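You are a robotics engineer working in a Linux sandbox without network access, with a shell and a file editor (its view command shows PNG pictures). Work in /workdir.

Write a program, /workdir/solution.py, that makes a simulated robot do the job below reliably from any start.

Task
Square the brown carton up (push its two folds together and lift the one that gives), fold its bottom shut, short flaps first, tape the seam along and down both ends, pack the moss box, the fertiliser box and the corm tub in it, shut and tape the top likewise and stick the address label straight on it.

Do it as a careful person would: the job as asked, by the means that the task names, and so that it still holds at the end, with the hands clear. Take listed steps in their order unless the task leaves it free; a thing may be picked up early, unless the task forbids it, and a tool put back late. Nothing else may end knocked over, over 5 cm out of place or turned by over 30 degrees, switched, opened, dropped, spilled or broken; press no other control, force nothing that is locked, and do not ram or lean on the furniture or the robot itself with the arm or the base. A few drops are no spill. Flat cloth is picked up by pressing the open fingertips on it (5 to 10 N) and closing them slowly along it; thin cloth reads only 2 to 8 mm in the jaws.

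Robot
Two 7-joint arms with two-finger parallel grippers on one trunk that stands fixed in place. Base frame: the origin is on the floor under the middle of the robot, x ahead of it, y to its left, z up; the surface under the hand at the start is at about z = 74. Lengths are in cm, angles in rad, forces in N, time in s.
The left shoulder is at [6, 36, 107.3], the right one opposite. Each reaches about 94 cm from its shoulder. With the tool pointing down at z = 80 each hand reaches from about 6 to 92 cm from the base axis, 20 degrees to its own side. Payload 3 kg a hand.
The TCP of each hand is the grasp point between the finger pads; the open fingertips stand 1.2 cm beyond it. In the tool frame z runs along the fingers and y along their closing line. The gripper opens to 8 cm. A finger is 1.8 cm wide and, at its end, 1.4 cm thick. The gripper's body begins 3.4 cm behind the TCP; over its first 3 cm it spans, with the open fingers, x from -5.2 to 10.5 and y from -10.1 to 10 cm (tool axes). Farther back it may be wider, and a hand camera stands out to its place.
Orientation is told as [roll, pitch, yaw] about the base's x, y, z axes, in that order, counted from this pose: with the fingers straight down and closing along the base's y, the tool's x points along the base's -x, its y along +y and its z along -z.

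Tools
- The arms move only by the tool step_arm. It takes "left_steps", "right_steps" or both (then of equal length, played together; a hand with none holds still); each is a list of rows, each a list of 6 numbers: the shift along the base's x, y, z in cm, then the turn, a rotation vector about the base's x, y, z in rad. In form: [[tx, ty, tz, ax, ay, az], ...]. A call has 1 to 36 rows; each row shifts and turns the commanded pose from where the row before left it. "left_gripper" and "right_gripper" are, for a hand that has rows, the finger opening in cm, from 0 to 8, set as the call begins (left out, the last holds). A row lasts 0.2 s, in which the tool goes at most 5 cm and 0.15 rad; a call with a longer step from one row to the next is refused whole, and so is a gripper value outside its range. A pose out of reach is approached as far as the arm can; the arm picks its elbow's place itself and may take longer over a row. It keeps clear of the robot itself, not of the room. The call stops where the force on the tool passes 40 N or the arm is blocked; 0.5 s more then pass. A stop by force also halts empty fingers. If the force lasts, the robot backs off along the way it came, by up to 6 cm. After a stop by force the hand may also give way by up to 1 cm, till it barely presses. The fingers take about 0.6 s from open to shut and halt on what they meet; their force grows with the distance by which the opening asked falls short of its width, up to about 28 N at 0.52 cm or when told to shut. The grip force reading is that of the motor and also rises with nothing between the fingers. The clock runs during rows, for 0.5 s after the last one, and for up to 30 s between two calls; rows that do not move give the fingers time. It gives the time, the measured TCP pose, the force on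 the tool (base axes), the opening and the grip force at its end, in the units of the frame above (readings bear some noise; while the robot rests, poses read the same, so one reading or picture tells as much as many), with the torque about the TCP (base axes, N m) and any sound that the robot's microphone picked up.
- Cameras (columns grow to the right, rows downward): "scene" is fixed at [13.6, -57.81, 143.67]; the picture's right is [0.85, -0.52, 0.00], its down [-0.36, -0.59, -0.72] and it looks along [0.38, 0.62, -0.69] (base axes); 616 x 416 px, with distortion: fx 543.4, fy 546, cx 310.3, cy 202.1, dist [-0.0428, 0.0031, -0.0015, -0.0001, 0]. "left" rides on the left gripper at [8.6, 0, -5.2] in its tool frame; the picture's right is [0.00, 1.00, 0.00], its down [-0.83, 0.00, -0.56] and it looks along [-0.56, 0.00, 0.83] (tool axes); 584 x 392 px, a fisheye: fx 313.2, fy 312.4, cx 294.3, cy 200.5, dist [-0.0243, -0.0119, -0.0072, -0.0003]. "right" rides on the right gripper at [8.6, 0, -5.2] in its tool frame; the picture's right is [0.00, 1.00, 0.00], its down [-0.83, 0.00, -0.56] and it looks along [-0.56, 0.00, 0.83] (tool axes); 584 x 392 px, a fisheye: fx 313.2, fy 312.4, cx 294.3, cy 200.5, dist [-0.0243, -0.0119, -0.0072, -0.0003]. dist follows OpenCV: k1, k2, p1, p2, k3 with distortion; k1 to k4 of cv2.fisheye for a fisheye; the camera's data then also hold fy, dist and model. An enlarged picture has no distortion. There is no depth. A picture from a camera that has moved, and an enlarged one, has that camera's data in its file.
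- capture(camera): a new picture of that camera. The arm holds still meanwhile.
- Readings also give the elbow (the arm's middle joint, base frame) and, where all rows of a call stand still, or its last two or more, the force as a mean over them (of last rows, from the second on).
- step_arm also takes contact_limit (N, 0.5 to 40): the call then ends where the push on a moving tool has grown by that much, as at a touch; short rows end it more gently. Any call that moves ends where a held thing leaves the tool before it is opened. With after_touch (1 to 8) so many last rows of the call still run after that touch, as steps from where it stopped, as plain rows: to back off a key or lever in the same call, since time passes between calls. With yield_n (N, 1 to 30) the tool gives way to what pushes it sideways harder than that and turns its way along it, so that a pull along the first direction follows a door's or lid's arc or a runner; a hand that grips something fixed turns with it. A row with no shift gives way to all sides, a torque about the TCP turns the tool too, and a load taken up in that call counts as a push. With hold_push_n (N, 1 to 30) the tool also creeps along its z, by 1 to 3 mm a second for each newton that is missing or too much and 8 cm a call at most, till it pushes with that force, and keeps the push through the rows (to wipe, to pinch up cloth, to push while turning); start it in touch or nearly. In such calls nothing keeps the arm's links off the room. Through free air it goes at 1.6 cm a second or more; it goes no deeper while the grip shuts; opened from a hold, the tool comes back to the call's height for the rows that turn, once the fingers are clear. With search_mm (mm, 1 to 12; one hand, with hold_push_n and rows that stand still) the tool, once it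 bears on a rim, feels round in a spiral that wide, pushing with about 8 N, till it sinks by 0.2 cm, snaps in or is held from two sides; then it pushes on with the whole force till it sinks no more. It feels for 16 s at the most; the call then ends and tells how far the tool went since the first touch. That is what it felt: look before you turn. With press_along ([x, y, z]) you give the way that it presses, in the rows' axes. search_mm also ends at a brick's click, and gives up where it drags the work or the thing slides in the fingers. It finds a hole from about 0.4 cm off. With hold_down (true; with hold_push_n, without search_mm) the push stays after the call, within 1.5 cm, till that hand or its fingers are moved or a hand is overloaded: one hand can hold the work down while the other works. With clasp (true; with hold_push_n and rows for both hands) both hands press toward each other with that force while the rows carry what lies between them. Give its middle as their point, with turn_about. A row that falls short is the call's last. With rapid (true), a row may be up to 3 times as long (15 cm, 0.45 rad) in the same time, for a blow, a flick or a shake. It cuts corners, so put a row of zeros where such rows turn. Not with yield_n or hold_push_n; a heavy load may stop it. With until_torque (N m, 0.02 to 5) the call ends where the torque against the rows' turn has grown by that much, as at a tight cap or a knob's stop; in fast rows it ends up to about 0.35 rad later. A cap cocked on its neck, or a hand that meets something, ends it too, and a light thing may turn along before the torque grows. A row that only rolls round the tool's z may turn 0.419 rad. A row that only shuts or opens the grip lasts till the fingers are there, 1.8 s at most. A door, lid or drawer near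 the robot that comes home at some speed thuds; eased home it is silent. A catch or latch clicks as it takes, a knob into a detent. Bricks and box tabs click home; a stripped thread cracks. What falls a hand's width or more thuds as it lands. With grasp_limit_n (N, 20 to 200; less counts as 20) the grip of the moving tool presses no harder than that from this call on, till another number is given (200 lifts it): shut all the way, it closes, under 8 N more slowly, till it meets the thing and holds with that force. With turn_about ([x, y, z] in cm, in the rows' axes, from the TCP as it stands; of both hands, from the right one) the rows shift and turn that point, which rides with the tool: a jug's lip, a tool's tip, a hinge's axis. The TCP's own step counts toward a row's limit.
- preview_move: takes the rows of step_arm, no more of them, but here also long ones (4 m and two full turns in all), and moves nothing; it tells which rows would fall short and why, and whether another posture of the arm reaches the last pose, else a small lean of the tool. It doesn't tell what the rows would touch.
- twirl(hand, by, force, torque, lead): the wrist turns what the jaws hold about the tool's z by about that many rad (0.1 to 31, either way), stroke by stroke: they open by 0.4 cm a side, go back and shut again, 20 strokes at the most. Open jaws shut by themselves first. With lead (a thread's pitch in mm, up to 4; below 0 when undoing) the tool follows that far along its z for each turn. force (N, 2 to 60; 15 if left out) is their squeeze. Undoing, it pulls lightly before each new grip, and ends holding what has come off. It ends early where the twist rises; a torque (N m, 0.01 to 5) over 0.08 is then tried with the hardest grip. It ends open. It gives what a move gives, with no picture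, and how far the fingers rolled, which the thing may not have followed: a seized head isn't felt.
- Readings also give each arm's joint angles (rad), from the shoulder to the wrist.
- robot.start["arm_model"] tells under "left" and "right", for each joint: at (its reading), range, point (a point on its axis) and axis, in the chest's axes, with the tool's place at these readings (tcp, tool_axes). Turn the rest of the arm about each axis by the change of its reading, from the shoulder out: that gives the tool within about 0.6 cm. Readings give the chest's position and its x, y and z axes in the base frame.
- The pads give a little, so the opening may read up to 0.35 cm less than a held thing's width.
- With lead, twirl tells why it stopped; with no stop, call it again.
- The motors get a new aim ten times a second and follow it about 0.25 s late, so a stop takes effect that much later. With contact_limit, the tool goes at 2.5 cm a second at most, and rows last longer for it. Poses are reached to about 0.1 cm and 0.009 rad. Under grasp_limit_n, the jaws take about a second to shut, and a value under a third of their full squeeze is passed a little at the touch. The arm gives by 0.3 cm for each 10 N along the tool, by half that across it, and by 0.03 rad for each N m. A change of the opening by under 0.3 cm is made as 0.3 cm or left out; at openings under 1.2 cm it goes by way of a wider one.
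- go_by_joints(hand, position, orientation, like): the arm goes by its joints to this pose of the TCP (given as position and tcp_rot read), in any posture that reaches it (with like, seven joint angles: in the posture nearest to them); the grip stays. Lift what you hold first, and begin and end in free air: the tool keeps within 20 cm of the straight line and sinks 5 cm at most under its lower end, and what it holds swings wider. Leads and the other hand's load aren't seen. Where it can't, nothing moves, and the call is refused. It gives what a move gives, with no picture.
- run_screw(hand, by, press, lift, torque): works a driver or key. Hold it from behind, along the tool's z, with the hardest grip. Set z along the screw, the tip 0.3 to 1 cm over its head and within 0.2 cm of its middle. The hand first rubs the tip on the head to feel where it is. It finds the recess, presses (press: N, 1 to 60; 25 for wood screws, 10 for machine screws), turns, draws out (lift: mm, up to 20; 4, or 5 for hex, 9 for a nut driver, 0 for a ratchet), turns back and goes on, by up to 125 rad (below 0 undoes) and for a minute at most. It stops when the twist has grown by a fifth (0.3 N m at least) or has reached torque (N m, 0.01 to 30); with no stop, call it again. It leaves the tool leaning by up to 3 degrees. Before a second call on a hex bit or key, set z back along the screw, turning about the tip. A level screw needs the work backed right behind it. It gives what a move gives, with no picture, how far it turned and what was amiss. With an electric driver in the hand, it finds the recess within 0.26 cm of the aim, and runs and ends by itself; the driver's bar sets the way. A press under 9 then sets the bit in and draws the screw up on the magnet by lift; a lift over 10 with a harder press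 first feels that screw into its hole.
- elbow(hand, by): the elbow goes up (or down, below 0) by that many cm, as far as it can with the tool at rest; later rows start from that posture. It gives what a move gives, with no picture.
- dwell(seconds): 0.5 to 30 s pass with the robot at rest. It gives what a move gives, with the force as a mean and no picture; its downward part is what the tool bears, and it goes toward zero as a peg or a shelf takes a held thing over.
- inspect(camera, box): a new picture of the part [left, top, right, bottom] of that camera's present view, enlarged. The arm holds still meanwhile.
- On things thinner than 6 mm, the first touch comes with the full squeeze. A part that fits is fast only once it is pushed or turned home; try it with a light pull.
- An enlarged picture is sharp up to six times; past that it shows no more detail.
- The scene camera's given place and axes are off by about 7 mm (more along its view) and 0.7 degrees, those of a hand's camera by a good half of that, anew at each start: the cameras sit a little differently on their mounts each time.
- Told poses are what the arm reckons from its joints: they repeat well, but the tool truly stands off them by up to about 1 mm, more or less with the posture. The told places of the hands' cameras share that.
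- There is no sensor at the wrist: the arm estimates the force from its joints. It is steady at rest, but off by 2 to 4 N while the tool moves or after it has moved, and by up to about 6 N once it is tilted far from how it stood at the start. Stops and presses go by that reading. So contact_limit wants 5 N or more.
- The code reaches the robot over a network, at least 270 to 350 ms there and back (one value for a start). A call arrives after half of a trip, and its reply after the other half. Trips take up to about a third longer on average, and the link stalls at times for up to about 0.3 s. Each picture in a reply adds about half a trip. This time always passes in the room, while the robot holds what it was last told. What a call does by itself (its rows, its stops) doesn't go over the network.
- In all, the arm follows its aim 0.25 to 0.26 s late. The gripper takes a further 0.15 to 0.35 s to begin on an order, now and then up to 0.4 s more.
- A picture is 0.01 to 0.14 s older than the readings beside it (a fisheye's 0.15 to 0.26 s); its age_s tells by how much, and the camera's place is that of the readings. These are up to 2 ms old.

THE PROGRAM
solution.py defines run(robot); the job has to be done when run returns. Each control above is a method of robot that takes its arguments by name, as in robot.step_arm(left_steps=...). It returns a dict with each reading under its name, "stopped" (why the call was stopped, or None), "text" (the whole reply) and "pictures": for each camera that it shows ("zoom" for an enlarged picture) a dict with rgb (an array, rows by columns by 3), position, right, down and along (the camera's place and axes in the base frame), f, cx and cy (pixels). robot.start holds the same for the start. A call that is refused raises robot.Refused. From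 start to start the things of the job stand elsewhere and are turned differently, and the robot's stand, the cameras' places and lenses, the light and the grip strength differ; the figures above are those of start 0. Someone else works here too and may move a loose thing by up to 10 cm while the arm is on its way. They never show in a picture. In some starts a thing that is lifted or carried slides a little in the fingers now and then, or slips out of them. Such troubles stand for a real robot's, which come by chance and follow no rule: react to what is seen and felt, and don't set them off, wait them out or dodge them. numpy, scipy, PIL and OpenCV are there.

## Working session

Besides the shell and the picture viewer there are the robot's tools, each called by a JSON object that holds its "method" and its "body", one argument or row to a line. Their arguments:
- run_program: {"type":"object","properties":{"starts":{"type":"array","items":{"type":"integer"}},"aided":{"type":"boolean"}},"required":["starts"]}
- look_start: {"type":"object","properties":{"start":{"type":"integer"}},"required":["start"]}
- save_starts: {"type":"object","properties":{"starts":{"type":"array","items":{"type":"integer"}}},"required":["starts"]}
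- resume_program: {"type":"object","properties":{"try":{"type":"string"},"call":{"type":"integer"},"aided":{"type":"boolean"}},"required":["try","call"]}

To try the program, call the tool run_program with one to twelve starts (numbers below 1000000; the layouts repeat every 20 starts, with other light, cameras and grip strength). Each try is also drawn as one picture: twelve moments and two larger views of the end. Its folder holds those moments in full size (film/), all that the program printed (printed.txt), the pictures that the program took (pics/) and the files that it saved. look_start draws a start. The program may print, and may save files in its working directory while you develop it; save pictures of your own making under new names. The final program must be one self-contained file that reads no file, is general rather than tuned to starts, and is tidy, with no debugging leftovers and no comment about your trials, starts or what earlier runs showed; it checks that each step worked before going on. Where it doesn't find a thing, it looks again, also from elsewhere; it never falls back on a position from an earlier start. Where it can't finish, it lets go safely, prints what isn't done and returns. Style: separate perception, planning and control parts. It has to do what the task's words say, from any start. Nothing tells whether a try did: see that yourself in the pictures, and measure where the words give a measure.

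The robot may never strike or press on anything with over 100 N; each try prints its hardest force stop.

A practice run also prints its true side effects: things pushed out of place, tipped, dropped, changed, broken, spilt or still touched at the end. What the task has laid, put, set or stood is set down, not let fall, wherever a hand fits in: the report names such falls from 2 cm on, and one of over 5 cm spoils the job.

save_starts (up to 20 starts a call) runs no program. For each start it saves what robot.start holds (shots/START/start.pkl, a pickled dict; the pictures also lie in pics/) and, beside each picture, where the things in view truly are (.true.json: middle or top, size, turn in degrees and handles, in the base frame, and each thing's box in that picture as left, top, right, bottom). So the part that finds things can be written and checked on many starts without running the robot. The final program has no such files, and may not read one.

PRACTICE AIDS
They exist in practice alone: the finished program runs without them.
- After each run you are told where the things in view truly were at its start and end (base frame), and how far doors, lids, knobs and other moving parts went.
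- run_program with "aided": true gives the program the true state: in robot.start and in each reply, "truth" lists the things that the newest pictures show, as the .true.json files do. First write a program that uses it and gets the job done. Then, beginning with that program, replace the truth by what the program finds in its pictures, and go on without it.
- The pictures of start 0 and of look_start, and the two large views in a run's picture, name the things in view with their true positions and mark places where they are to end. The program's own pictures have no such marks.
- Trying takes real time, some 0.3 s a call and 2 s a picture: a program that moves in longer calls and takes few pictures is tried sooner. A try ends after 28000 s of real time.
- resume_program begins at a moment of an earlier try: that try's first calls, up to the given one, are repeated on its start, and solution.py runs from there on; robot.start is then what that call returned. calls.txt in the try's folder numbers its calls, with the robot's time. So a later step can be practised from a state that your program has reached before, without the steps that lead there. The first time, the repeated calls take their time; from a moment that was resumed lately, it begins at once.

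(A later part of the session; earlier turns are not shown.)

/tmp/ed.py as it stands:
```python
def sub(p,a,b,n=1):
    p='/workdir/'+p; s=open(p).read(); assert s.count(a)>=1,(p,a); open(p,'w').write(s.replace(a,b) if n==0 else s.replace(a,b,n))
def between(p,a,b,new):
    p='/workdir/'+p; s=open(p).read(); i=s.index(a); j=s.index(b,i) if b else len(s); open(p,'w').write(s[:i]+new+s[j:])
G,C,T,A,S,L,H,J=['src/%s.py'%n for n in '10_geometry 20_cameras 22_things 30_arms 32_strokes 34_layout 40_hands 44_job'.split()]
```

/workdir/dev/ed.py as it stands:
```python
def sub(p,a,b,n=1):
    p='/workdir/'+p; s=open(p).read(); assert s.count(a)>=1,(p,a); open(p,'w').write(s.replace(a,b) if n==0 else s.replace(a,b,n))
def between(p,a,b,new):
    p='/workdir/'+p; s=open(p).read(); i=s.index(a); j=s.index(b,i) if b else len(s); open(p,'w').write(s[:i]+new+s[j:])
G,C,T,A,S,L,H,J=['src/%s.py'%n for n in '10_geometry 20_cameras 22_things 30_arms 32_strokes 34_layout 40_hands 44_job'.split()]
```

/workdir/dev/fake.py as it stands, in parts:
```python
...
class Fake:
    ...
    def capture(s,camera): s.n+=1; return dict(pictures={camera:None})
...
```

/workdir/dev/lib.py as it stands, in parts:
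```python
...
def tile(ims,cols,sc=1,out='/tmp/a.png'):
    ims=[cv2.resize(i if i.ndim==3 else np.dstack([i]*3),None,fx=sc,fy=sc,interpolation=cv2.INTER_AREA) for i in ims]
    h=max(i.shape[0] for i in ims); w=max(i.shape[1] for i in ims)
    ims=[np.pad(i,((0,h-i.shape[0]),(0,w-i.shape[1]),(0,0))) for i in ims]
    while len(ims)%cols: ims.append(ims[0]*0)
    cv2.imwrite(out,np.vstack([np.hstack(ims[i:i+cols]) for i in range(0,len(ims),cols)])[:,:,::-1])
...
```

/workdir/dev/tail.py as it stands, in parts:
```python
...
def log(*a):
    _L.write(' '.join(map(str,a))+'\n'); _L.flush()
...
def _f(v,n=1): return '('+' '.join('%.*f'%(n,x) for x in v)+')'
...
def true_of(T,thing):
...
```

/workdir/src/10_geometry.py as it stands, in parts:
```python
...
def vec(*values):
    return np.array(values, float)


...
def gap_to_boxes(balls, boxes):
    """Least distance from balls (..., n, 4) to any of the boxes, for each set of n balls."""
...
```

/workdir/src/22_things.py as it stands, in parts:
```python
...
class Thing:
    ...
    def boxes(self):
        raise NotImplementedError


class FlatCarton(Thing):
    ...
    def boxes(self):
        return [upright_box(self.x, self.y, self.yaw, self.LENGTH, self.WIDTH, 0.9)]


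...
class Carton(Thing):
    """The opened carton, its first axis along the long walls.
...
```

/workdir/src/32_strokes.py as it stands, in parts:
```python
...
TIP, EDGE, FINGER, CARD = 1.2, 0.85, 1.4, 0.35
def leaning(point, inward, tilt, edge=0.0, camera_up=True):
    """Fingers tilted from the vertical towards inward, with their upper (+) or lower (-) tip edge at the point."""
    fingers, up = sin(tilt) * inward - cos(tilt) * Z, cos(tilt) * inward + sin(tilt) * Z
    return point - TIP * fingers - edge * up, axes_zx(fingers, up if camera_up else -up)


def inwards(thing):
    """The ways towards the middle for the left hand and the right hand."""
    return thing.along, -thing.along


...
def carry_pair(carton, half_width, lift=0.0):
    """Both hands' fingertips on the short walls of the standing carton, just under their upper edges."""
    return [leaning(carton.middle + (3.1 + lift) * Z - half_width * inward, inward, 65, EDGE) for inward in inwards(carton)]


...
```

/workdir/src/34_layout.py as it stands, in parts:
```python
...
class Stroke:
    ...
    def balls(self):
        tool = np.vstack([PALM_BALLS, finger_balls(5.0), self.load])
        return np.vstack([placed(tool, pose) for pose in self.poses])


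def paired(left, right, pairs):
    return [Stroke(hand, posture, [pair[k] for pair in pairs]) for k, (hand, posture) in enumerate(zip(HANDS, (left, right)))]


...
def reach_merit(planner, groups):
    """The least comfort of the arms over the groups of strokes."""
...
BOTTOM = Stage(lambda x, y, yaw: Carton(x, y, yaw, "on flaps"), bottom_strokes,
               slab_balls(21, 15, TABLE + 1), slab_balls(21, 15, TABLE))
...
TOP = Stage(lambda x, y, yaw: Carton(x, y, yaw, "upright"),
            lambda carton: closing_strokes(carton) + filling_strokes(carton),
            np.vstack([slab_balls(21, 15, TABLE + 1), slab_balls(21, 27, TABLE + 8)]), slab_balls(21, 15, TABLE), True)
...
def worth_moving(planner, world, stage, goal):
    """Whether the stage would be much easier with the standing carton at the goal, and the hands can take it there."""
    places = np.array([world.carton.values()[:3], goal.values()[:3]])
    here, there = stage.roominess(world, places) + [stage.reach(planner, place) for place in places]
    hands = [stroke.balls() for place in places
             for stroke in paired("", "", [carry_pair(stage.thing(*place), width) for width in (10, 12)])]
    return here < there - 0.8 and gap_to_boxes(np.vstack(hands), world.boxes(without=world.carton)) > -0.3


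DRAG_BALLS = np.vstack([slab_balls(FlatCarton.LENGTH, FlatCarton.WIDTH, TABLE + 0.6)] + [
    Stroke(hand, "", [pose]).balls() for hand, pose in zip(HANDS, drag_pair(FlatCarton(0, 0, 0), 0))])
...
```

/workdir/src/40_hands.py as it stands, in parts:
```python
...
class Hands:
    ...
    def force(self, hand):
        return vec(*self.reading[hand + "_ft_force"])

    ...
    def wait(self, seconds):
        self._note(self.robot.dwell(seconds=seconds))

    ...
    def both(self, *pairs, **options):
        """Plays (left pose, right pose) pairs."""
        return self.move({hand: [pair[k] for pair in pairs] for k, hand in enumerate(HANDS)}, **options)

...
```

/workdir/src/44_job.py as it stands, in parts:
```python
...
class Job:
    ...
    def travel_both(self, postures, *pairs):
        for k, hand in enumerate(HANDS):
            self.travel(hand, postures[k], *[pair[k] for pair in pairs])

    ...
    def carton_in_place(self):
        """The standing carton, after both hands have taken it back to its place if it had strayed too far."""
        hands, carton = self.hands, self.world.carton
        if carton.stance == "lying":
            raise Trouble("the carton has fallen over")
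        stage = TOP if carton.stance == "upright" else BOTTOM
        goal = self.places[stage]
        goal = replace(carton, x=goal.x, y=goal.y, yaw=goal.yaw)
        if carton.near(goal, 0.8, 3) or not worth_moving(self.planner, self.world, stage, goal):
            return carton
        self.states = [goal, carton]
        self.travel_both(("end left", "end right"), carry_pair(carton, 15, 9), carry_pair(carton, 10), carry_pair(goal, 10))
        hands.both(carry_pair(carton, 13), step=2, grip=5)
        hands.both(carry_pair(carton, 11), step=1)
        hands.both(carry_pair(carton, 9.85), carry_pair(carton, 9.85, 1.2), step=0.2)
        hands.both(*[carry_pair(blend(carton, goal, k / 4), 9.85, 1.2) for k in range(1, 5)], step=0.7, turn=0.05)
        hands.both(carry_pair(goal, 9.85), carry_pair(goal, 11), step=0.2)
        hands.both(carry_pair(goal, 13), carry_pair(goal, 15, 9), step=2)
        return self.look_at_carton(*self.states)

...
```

```bash
cd /workdir && grep -v "capt\|go_b" runs/082_start110/log.txt | cut -c1-170 | sed 's/step carton_in_place//'
```

```text
worth False
  #153 :279 L(50.2 4.8 88.0) F(-4 2 1) o5.01 R(50.0 -24.1 88.0) F(-1 2 1) o5.01 |(50.0 -9.8) y-90 z85.1 w87 T0,0,6,1 B89,88,53,47
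  #157 :280 L(50.1 2.8 87.9) F(-4 1 2) o5.01 R(50.0 -22.1 88.0) F(-2 2 -1) o5.01 |(50.0 -9.8) y-90 z85.1 w87 T0,0,?,1 B89,88,53,47
  #161 :281 L(50.2 2.3 89.0) F(-3 11 1) o5.01 R(50.0 -21.4 89.1) F(-2 -7 -1) o5.01 |(49.9 -9.6) y-88 z85.2 w88 T0,0,6,1 B88,88,53,47
  #165 :282 L(50.9 -2.4 89.1) F(-4 10 1) o5.01 R(56.1 -25.4 89.2) F(0 -6 -0) o5.01 |(53.2 -13.9) y-76 z85.2 w88 T0,0,?,2 B88,87,53,47
  #169 :283 L(50.8 -1.7 87.9) F(-3 1 2) o5.01 R(56.2 -26.1 87.9) F(-1 3 -0) o5.01 |(53.3 -13.9) y-76 z85.1 w88 T0,0,6,1 B88,87,52,47
  #173 :284 L(49.8 2.2 96.9) F(-2 1 0) o5.01 R(57.2 -30.0 96.9) F(-2 3 1) o5.01 |(53.3 -13.9) y-76 z85.1 w88 T0,0,6,? B88,87,52,47
  FIT Carton  (53.5 -13.9 -75.5 0.8 90.0 90.0 53.6 48.4) v4 ERR -0.06 0.13 0.0 | z85.1 w88 T0,0,6,? B88,87,52,47
worth True
  #190 :279 L(49.9 0.1 87.9) F(-3 2 1) o5.01 R(57.1 -28.0 88.0) F(-5 2 1) o5.01 |(53.3 -13.9) y-76 z85.1 w88 T0,0,6,? B88,87,52,47
  #194 :280 L(50.4 -1.9 87.8) F(-3 1 1) o5.01 R(56.6 -26.0 87.9) F(-1 2 0) o5.01 |(53.3 -13.9) y-76 z85.1 w88 T0,0,6,1 B88,87,52,47
  #198 :281 L(50.7 -2.5 89.0) F(-6 13 -0) o5.01 R(56.4 -25.4 89.2) F(-1 -8 -1) o5.01 |(53.1 -14.1) y-74 z85.2 w89 T0,0,6,1 B88,87,52,47
  #202 :282 L(49.9 1.8 89.1) F(-4 10 0) o5.01 R(49.3 -21.8 89.1) F(-2 -8 1) o5.01 |(49.2 -10.0) y-90 z85.1 w89 T0,0,6,1 B88,87,52,46
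  #206 :283 L(50.1 1.8 89.1) F(-3 1 2) o5.01 R(49.5 -21.9 88.4) F(-1 2 1) o5.01 |(49.3 -10.0) y-90 z85.1 w89 T0,0,5,1 B88,87,52,46 STOP stopped in row
PRINT Trouble while trying to exp: a move was stopped: stopped in row 7 (right hand): the force on the tool passed its limit at 40 N (the readings are from after the stop
  #210 step get_clear:634 R(49.3 -24.0 90.4) F(-1 4 0) o5.01
  #211 step get_clear:634 R(49.4 -26.8 97.7) F(-2 4 -0) o5.01
  #212 step get_clear:634 R(49.4 -26.8 107.7) F(-2 3 -1) o5.01
  #213 step get_clear:634 L(50.2 4.1 91.0) F(-3 1 2) o5.01
  #214 step get_clear:634 L(50.1 6.8 98.2) F(-4 0 1) o5.01
  #215 step get_clear:634 L(50.2 6.8 108.2) F(-4 0 -0) o5.01
  FIT Carton  (49.4 -10.0 -89.8 1.5 90.0 90.0 54.4 48.8) v4 ERR -0.09 0.13 0.2 | z85.1 w89 T0,0,5,? B88,87,52,46
worth False
worth True
  #231 :279 L(49.3 4.3 88.0) F(-4 2 2) o5.01 R(49.6 -24.4 88.0) F(-2 2 2) o5.01 |(49.3 -10.1) y-90 z85.1 w89 T0,0,?,? B88,87,52,46
  #235 :280 L(49.3 2.4 87.9) F(-4 2 2) o5.01 R(49.5 -22.4 88.0) F(-3 2 1) o5.01 |(49.3 -10.1) y-90 z85.1 w89 T0,0,?,1 B88,87,52,46
  #239 :281 L(49.5 1.8 89.2) F(-5 12 0) o5.01 R(49.6 -21.9 89.1) F(-1 -8 -1) o5.01 |(49.2 -10.0) y-89 z85.3 w89 T0,0,5,1 B88,87,52,46
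  #243 :282 L(50.9 -2.4 89.1) F(-6 11 1) o5.01 R(56.2 -25.4 89.2) F(-1 -7 -1) o5.01 |(53.2 -14.0) y-76 z85.2 w89 T0,0,?,1 B88,87,52,46
  #247 :283 L(50.7 -1.8 88.0) F(-3 0 1) o5.01 R(56.3 -26.1 88.0) F(-2 3 0) o5.01 |(53.3 -14.0) y-76 z85.1 w89 T0,0,4,1 B88,87,52,46
  #251 :284 L(49.8 2.1 97.0) F(-3 1 1) o5.01 R(57.2 -29.9 97.0) F(-3 3 0) o5.01 |(53.3 -14.0) y-76 z85.1 w89 T0,0,4,? B88,87,52,46
  FIT Carton  (53.4 -13.9 -76.6 1.5 90.0 90.0 53.2 48.0) v4 ERR -0.09 0.10 -0.5 | z85.1 w89 T0,0,4,? B88,87,52,46
worth True
worth True
  #268 :279 L(50.1 0.3 88.0) F(-3 2 2) o5.01 R(56.8 -27.9 87.9) F(-2 3 2) o5.01 |(53.3 -14.0) y-76 z85.1 w89 T0,0,?,? B88,87,52,46
  #272 :280 L(50.5 -1.8 87.9) F(-3 2 1) o5.01 R(56.2 -25.9 88.0) F(-1 1 0) o5.01 |(53.3 -14.0) y-76 z85.1 w89 T0,0,4,1 B88,87,52,46
  #276 :281 L(50.7 -2.4 89.0) F(-5 12 1) o5.01 R(56.2 -25.4 89.2) F(1 -7 1) o5.01 |(53.3 -14.0) y-76 z85.3 w89 T0,0,?,1 B88,87,52,46
  #280 :282 L(49.7 1.9 89.1) F(-4 12 1) o5.01 R(49.3 -21.7 89.2) F(-1 -10 2) o5.01 |(49.3 -9.9) y-90 z85.2 w89 T0,0,4,1 B88,87,52,46
  #284 :283 L(49.7 2.6 88.0) F(-4 0 1) o5.01 R(49.3 -22.3 88.0) F(-2 3 1) o5.01 |(49.3 -9.9) y-90 z85.1 w89 T0,0,4,1 B88,87,52,46
  #288 :284 L(49.7 6.5 97.0) F(-3 1 1) o5.01 R(49.2 -26.3 97.0) F(-1 4 -1) o5.01 |(49.3 -9.9) y-90 z85.1 w89 T0,0,?,1 B88,87,52,46
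  FIT Carton  (49.5 -9.8 -90.4 1.9 90.0 90.0 55.1 48.8) v4 ERR -0.14 0.11 -0.4 | z85.1 w89 T0,0,4,? B88,87,52,46
END (limit)
```

```bash
cd /workdir && python3 - <<'E'
exec(open('/workdir/dev/lib.py').read())
d='/workdir/runs/082_start110/'
tile([cv2.imread(d+f)[:,:,::-1] for f in ('p157s.png','p161s.png','p157r.png','p161r.png')],2,0.9)
E
```

```text
(no output)
```

View /tmp/a.png

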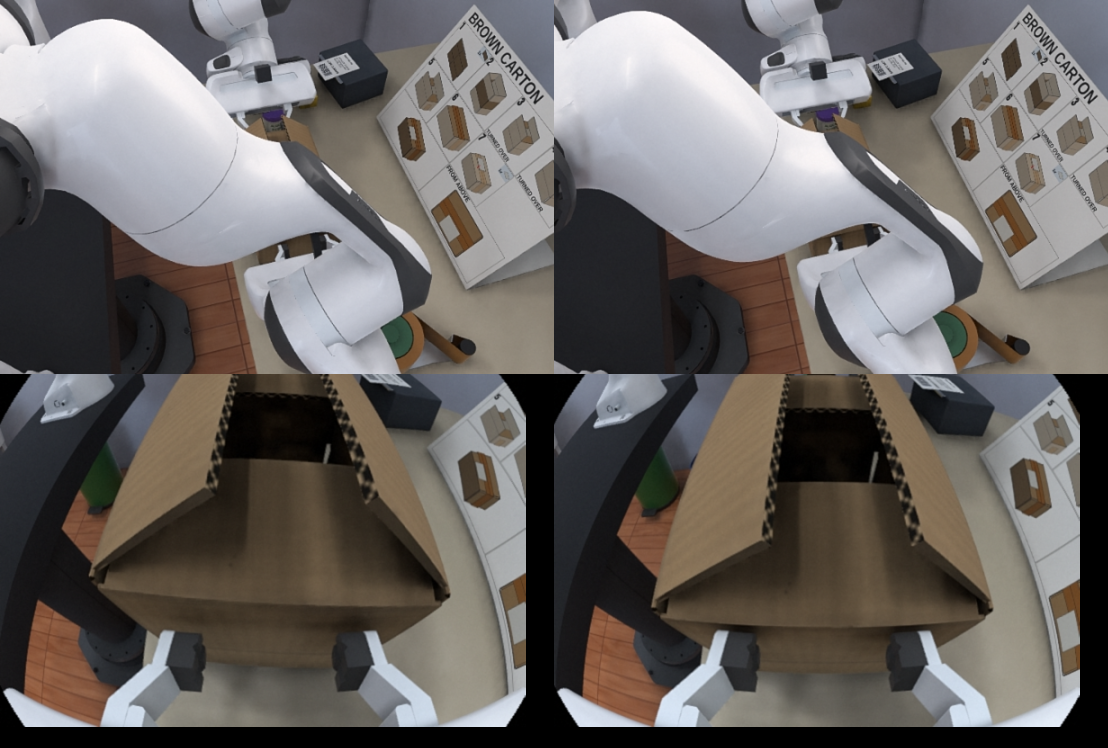

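```bash
cd /workdir && cat > /tmp/e1.py <<'E'
def exp(job):
    h=job.hands
    def z():
        T={}
        for cam in('left','right','scene'): T.update({x['name']:x for x in h.robot.capture(camera=cam).get('truth') or []})
        t=true_of(T,Carton(0,0,0)); return '%s %.1f'%(_f(t[0]),t[1]),vec(*t[0])
    for tilt,opening,sq in ((83,5,9.85),(75,5,9.85),(70,5,9.85),(65,0,9.85),(65,8,9.85),(65,5,9.5)):
        c=job.world.carton
        P=lambda w,l=0:[leaning(c.middle+(2.2+l)*Z-w*i,i,tilt,EDGE) for i in inwards(c)]
        if tilt==83: job.travel_both(("end left","end right"),P(15,9),P(10))
        h.both(P(12),step=2,grip=opening); h.both(P(11),step=1); h.both(P(sq),step=0.2); a=z()[0]; f=h.force('left')-h.force('right')
        h.both(P(sq,1.2),step=0.2); b=z()[0]; h.wait(2); d=z()[0]
        log('RES',tilt,opening,sq,_f(f,0),a,b,d)
        h.both(P(sq,0.1),step=0.2); h.both(P(12),step=0.3)
    raise _Stop
E
STRICT=1 EXP=/tmp/e1.py ./build 99 079_start110 6
```

```text
smoke ok
call 150
```

{"method": "resume_program", "body": {
  "try": "079_start110",
  "call": 150,
  "aided": true
}}

```text
start 110: the program ran to its end; ended at 478 s after 98 calls; force stops 0; side effects: none; picture: runs/083_start110/film.png
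truly, at the start (base frame, cm): brown carton middle [49.3, -2.5, 74.2], turned -106.0 degrees; moss box middle [50.3, 25.3, 76.0], turned -130.0 degrees; brown carton inside top [45.5, -1.4, 80.8], turned -106.0 degrees; fertiliser box middle [63.0, 21.7, 75.5], turned 89.0 degrees; corm tub middle [54.1, 15.0, 76.6], turned 19.0 degrees; address label middle [70.0, 21.9, 81.5], turned -79.0 degrees; brown carton back top flap middle [53.3, -17.2, 75.0], turned to 0.0 degrees (shut 90.0, open 0.0); brown carton front top flap middle [56.9, -4.7, 74.2], turned to 0.0 degrees (shut 90.0, open 0.0); brown carton left top flap middle [57.4, -1.2, 74.8], turned to 0.0 degrees (shut 90.0, open 0.0); brown carton right top flap middle [52.0, -20.4, 74.4], turned to -0.0 degrees (shut 90.0, open 0.0); brown carton back wall middle [45.7, -15.0, 75.0], turned to 178.0 degrees (shut 90.0, open 0.0); brown carton left wall middle [50.2, 0.9, 74.8], turned to 2.0 degrees (shut 90.0, open 0.0); label feeder middle [74.0, 22.7, 77.7], turned -79.0 degrees; brown carton right wall middle [44.7, -18.4, 74.4], turned to 2.0 degrees (shut 90.0, open 0.0); carton leaflet middle [86.7, -9.3, 87.3], turned -89.0 degrees; brown carton back bottom flap middle [38.1, -12.8, 75.0], turned to 0.0 degrees (shut 90.0, open 0.0)
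truly, at the end (base frame, cm): brown carton middle [43.3, -9.5, 85.1], turned -90.0 degrees; brown carton inside top [50.0, -9.5, 89.1], turned -90.0 degrees; fertiliser box middle [63.0, 21.7, 75.5], turned 89.0 degrees; corm tub middle [54.1, 15.0, 76.6], turned 19.0 degrees; address label middle [70.0, 21.9, 81.5], turned -79.0 degrees; brown carton left wall middle [50.0, 0.6, 85.1], turned to 89.5 degrees (shut 90.0, open 0.0); brown carton right wall middle [50.0, -19.8, 85.1], turned to 89.5 degrees (shut 90.0, open 0.0); brown carton left bottom flap middle [49.9, -2.7, 89.5], turned to 87.0 degrees (shut 90.0, open 0.0); brown carton right bottom flap middle [50.0, -16.4, 89.5], turned to 86.4 degrees (shut 90.0, open 0.0); brown carton left top flap middle [50.0, 0.6, 77.6], turned to 0.0 degrees (shut 90.0, open 0.0); brown carton right top flap middle [50.0, -19.8, 77.6], turned to -0.0 degrees (shut 90.0, open 0.0); brown carton front bottom flap middle [45.9, -9.5, 91.7], turned to 52.2 degrees (shut 90.0, open 0.0); brown carton back bottom flap middle [54.2, -9.6, 92.0], turned to 46.4 degrees (shut 90.0, open 0.0); brown carton back wall middle [56.7, -9.6, 85.1], turned to 90.5 degrees (shut 90.0, open 0.0); brown carton front top flap middle [43.6, -9.5, 77.3], turned to 5.5 degrees (shut 90.0, open 0.0); brown carton back top flap middle [56.6, -9.6, 77.3], turned to 1.2 degrees (shut 90.0, open 0.0)
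truly, parts that move: brown carton back top flap turns from 90 (shut) to 0 (open) degrees: 0 at the start, 0 to 1.4 on the way, 1.2 at the end; brown carton front top flap turns from 90 (shut) to 0 (open) degrees: 0 at the start, 0 to 6 on the way, 5.5 at the end; brown carton left top flap turns from 90 (shut) to 0 (open) degrees: 0 at the start, 0 to 0 on the way, 0 at the end; brown carton right top flap turns from 90 (shut) to 0 (open) degrees: -0 at the start, -0 to -0 on the way, -0 at the end; brown carton back wall turns from 90 (shut) to 0 (open) degrees: 178 at the start, 90.4 to 178 on the way, 90.5 at the end; brown carton left wall turns from 90 (shut) to 0 (open) degrees: 2 at the start, 2 to 89.6 on the way, 89.5 at the end; brown carton right wall turns from 90 (shut) to 0 (open) degrees: 2 at the start, 2 to 89.6 on the way, 89.5 at the end; brown carton back bottom flap turns from 90 (shut) to 0 (open) degrees: 0 at the start, 0 to 47.2 on the way, 46.4 at the end
```

```bash
cd /workdir && grep "RES\|PRINT\|CRASH" runs/083_start110/log.txt | cut -c1-170
```

```text
RES 83 5 9.85 (-4 21 3) (50.0 -9.6 85.1) -90.0 (50.0 -9.5 86.2) -90.0 (50.0 -9.5 86.2) -90.0
RES 75 5 9.85 (-1 20 1) (50.0 -9.6 85.1) -90.0 (50.0 -9.6 86.3) -90.0 (50.0 -9.6 86.3) -90.0
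RES 70 5 9.85 (-2 20 1) (49.9 -9.6 85.1) -90.0 (49.9 -9.6 85.1) -90.0 (49.9 -9.6 85.1) -90.0
RES 65 0 9.85 (-0 18 1) (49.9 -9.6 85.1) -90.0 (50.0 -9.6 85.1) -90.0 (50.0 -9.6 85.1) -90.0
RES 65 8 9.85 (-1 17 0) (50.0 -9.6 85.1) -90.0 (50.0 -9.6 85.1) -90.0 (50.0 -9.6 85.1) -90.0
RES 65 5 9.5 (-2 31 1) (50.0 -9.5 85.1) -90.0 (50.0 -9.5 85.1) -90.0 (50.0 -9.5 85.1) -90.0
```

```bash
cd /workdir && python3 - <<'E'
exec(open('/workdir/dev/ed.py').read())
sub(S,"(3.1 + lift) * Z - half_width * inward, inward, 65, EDGE)","(3.0 + lift) * Z - half_width * inward, inward, 80, EDGE)")
sub(S,'''"""Both hands' fingertips on the short walls of the standing carton, just under their upper edges."""''','''"""Both hands' fingertips on the short walls of the standing carton; they only hold when nearly square to them."""''')
E
cat > /tmp/e1.py <<'E'
def exp(job):
    global worth_moving
    old=worth_moving; stage=TOP if job.world.carton.stance=='upright' else BOTTOM
    p=job.places[stage]
    worth_moving=lambda *a:(log('worth',old(*a)),True)[1]
    job.places[stage]=replace(p,x=p.x+4,y=p.y-2,yaw=p.yaw+14); job.carton_in_place()
    job.places[stage]=p; job.carton_in_place()
    raise _Stop
E
STRICT=1 EXP=/tmp/e1.py ./build 99 079_start110 13
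```

```text
smoke ok
call 428
```

{"method": "resume_program", "body": {
  "try": "079_start110",
  "call": 428,
  "aided": true
}}

```text
start 110: the program ran to its end; ended at 1175 s after 64 calls; force stops 2, the hardest at 46 N; side effects: none; picture: runs/084_start110/film.png
truly, at the start (base frame, cm): brown carton middle [49.3, -2.5, 74.2], turned -106.0 degrees; moss box middle [50.3, 25.3, 76.0], turned -130.0 degrees; brown carton inside top [45.5, -1.4, 80.8], turned -106.0 degrees; fertiliser box middle [63.0, 21.7, 75.5], turned 89.0 degrees; corm tub middle [54.1, 15.0, 76.6], turned 19.0 degrees; address label middle [70.0, 21.9, 81.5], turned -79.0 degrees; brown carton back top flap middle [53.3, -17.2, 75.0], turned to 0.0 degrees (shut 90.0, open 0.0); brown carton front top flap middle [56.9, -4.7, 74.2], turned to 0.0 degrees (shut 90.0, open 0.0); brown carton left top flap middle [57.4, -1.2, 74.8], turned to 0.0 degrees (shut 90.0, open 0.0); brown carton right top flap middle [52.0, -20.4, 74.4], turned to -0.0 degrees (shut 90.0, open 0.0); brown carton back wall middle [45.7, -15.0, 75.0], turned to 178.0 degrees (shut 90.0, open 0.0); brown carton left wall middle [50.2, 0.9, 74.8], turned to 2.0 degrees (shut 90.0, open 0.0); label feeder middle [74.0, 22.7, 77.7], turned -79.0 degrees; brown carton right wall middle [44.7, -18.4, 74.4], turned to 2.0 degrees (shut 90.0, open 0.0); carton leaflet middle [86.7, -9.3, 87.3], turned -89.0 degrees; brown carton back bottom flap middle [38.1, -12.8, 75.0], turned to 0.0 degrees (shut 90.0, open 0.0)
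truly, at the end (base frame, cm): brown carton middle [56.1, -8.3, 78.7], turned -91.0 degrees; moss box middle [49.6, -12.3, 76.7], turned 178.0 degrees; brown carton inside top [49.4, -8.2, 74.8], turned -91.0 degrees; fertiliser box middle [49.5, -12.3, 80.2], turned 89.0 degrees; corm tub middle [49.7, -4.5, 77.3], turned 139.0 degrees; address label middle [70.0, 21.9, 81.5], turned -79.0 degrees; square post middle [66.7, -54.5, 83.2], turned -89.0 degrees; square post middle [73.3, -54.5, 83.2], turned -90.0 degrees; seedling pot middle [58.0, -54.5, 78.0], turned -170.0 degrees; seedling pot middle [49.5, -54.5, 78.0], turned 170.0 degrees; light module middle [44.6, -60.2, 74.9], turned 90.0 degrees; green tape gun middle [57.6, -41.5, 76.9], turned 3.0 degrees; post holder middle [70.0, -54.5, 75.4], turned -90.0 degrees; brown carton left top flap middle [49.6, 1.7, 86.2], turned to 0.2 degrees (shut 90.0, open 0.0); lamp base middle [59.5, -74.0, 75.9], turned -90.0 degrees; pot saucer middle [47.5, -74.0, 75.7], turned -90.0 degrees
truly, parts that move: brown carton back top flap turns from 90 (shut) to 0 (open) degrees: 0 at the start, -98.1 to 1.4 on the way, -56.7 at the end; brown carton front top flap turns from 90 (shut) to 0 (open) degrees: 0 at the start, -99.3 to 13.7 on the way, -57.2 at the end; brown carton left top flap turns from 90 (shut) to 0 (open) degrees: 0 at the start, -4.4 to 2.7 on the way, 0.2 at the end; brown carton right top flap turns from 90 (shut) to 0 (open) degrees: -0 at the start, -0 to -0 on the way, -0 at the end; brown carton back wall turns from 90 (shut) to 0 (open) degrees: 178 at the start, 92.8 to 178 on the way, 92.8 at the end; brown carton left wall turns from 90 (shut) to 0 (open) degrees: 2 at the start, 2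 to 87.2 on the way, 87.2 at the end; brown carton right wall turns from 90 (shut) to 0 (open) degrees: 2 at the start, 2 to 87.2 on the way, 87.2 at the end; brown carton back bottom flap turns from 90 (shut) to 0 (open) degrees: 0 at the start, 0 to 90.4 on the way, 89.9 at the end
```

```bash
cd /workdir && grep -v "capt\|go_b" runs/084_start110/log.txt | cut -c1-170 | sed 's/step carton_in_place//'
```

```text
worth False
  #434 :279 L(50.1 6.2 81.1) F(-5 -0 3) o5.01 R(48.0 -22.5 81.1) F(-1 1 2) o4.98
  #435 :280 L(50.0 4.2 81.0) F(-4 0 1) o5.01 R(48.1 -20.4 81.0) F(-3 1 0) o4.98
  #436 :281 L(50.2 3.7 82.2) F(-0 11 -0) o5.04 R(48.1 -19.8 82.1) F(-7 -9 -1) o5.04
  #437 :282 L(51.1 1.1 82.1) F(-2 12 1) o5.04 R(56.0 -21.8 82.2) F(-4 -8 -0) o5.04
  #438 :283 L(50.7 1.6 81.1) F(-3 0 1) o5.01 R(56.4 -22.3 81.5) F(-3 7 11) o4.98
  #439 :284 L(49.8 5.5 90.0) F(-4 1 0) o5.01 R(57.1 -26.4 90.1) F(-2 3 1) o4.98
  FIT Carton  (53.3 -10.2 -76.9 0.0 0.0 3.4 -54.0 -52.9) v4 ERR -0.12 0.04 0.3 | z78.7 w87 T0,0,-57,-57 B90,90,90,90
worth False
  #454 :279 L(49.9 3.9 81.9) F(-3 1 1) o5.01 R(56.6 -24.4 81.9) F(-3 5 1) o4.98 STOP stopped in row 5 (right hand): the force on the tool passed its l
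PRINT Trouble while trying to exp: a move was stopped: stopped in row 5 (right hand): the force on the tool passed its limit at 40 N (the readings are from after the stop
  #455 step get_clear:634 R(57.2 -26.9 83.3) F(-4 5 1) o4.98
  #456 step get_clear:634 R(57.8 -29.6 89.8) F(-2 2 1) o4.98
  #457 step get_clear:634 R(57.7 -29.6 99.8) F(-3 3 -0) o4.98
  #458 step get_clear:634 L(49.4 6.4 83.3) F(-4 -0 0) o5.01
  #459 step get_clear:634 L(48.6 9.2 89.8) F(-4 1 -0) o5.01
  #460 step get_clear:634 L(48.7 9.2 99.8) F(-3 1 0) o5.01
  FIT Carton  (53.4 -10.2 -77.1 0.0 0.8 0.8 -55.1 -55.1) v4 ERR -0.10 0.10 0.1 | z78.7 w87 T0,0,-57,-57 B90,90,90,90
worth False
worth True
  #474 :279 L(50.2 3.7 81.0) F(-4 1 1) o5.01 R(56.7 -24.2 81.2) F(-0 5 5) o4.98
  #475 :280 L(50.5 1.8 81.1) F(-4 2 1) o5.01 R(56.2 -22.3 81.1) F(-2 2 2) o4.98
  #476 :281 L(51.0 1.2 82.2) F(-3 11 -1) o5.04 R(56.0 -21.7 82.2) F(-2 -8 -1) o5.04
  #477 :282 L(49.9 3.3 82.2) F(0 11 0) o5.04 R(49.2 -20.2 82.2) F(-5 -8 -2) o5.04
  #478 :283 L(49.6 3.8 81.1) F(-4 -0 0) o5.01 R(49.4 -20.8 81.1) F(-4 4 1) o4.98
  #479 :284 L(49.6 7.9 90.1) F(-4 -1 1) o5.01 R(49.2 -24.8 90.1) F(-4 3 1) o4.98
  MOVED moss box (54.5 -14.0 76.7) -> (49.6 -12.3 76.7)
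  MOVED fertiliser box (54.4 -14.0 80.2) -> (49.5 -12.3 80.2)
  MOVED corm tub (52.7 -6.4 77.3) -> (49.7 -4.5 77.3)
  FIT Carton  (49.4 -8.3 -91.0 0.0 0.4 1.5 -54.8 -55.1) v4 ERR -0.21 0.03 0.1 | z78.8 w87 T0,0,-57,-57 B90,90,90,90
END (limit)
```

```bash
cd /workdir && python3 - <<'E'
exec(open('/workdir/dev/ed.py').read())
between(L,"    hands = [stroke.balls() for place in places","DRAG_BALLS =",'''    if here > there - 0.8:
        return False
    groups = [paired("end left", "end right", [carry_pair(stage.thing(*place), width) for width in (12.5, 10)]) for place in places]
    hands = np.vstack([stroke.balls() for group in groups for stroke in group])
    return gap_to_boxes(hands, world.boxes(without=world.carton)) > 0.3 and reach_merit(planner, groups) > -0.3


''')
sub(J,'''        hands.both(carry_pair(carton, 13), step=2, grip=5)''','''        hands.both(carry_pair(carton, 12.5), step=2, grip=5)''')
sub(J,'''hands.both(carry_pair(goal, 13), carry_pair(goal, 15, 9), step=2)''','''hands.both(carry_pair(goal, 12.5), carry_pair(goal, 13.5, 9), step=2)''')
sub(J,'''carry_pair(carton, 15, 9), carry_pair(carton, 10)''','''carry_pair(carton, 13.5, 9), carry_pair(carton, 10)''')
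E
grep -n "DRAG_BALLS" src/34* | head -3; ./build && ./fk 2 13 17 19 | cut -c1-300
```

```text
187:DRAG_BALLS = np.vstack([slab_balls(FlatCarton.LENGTH, FlatCarton.WIDTH, TABLE + 0.6)] + [
201:        gaps = gaps_at(DRAG_BALLS, track, fixed)
205:        in_way = sum(gaps_at(DRAG_BALLS, track, a.boxes()).min() < GOODS_GAP for a in world.goods.values())
smoke ok
2:[ 48. -14. -91.] [  52.  -16. -101.] [ 46. -14. -96.] [ 42. -14. -86.] calls 511 robot 1214s cpu 15s  put_gun_back/roomr 0.5@467 put_gun_back/IKr -9.0@472 close_in/rooml 0.6@117 take/rooml 0.7@137 take_label/fixedl -0.3@568 take_label/rooml 0.5@575 take_label/IKl -9.0@575 stick_label/arms48-48 -1.
13:[ 51. -19. -86.] [ 51. -19. -86.] [ 52. -21. -91.] [ 51. -21. -86.] calls 499 robot 1180s cpu 13s  close_in/fixedl 1.5@118 take/fixedl 1.5@129 take_label/fixedl -0.3@568 stick_label/arms48-48 -1.7@588
17:[ 50.  -9. -96.] [ 38.  -9. -91.] [ 51.  -8. -91.] [ 40. -11. -96.] calls 479 robot 1135s cpu 10s fold_long_flaps/arms40-20 1.5@412  close_in/rooml 0.5@117 take/rooml 0.7@137 close_in/fixedl 1.0@118 take/fixedl 0.6@137 take_label/fixedl -0.3@568 stick_label/arms48-48 -1.7@588
19:[ 51. -15. -91.] [ 45. -10. -86.] [ 52. -15. -91.] [ 46. -15. -81.] calls 504 robot 1179s cpu 30s close_in/fixedl 0.9@118 take/fixedl 0.9@129 set_down/fixedl 1.0@154 let_go_of/fixedl 0.6@143  take_label/fixedl -0.3@568 stick_label/arms48-48 -1.7@588
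```

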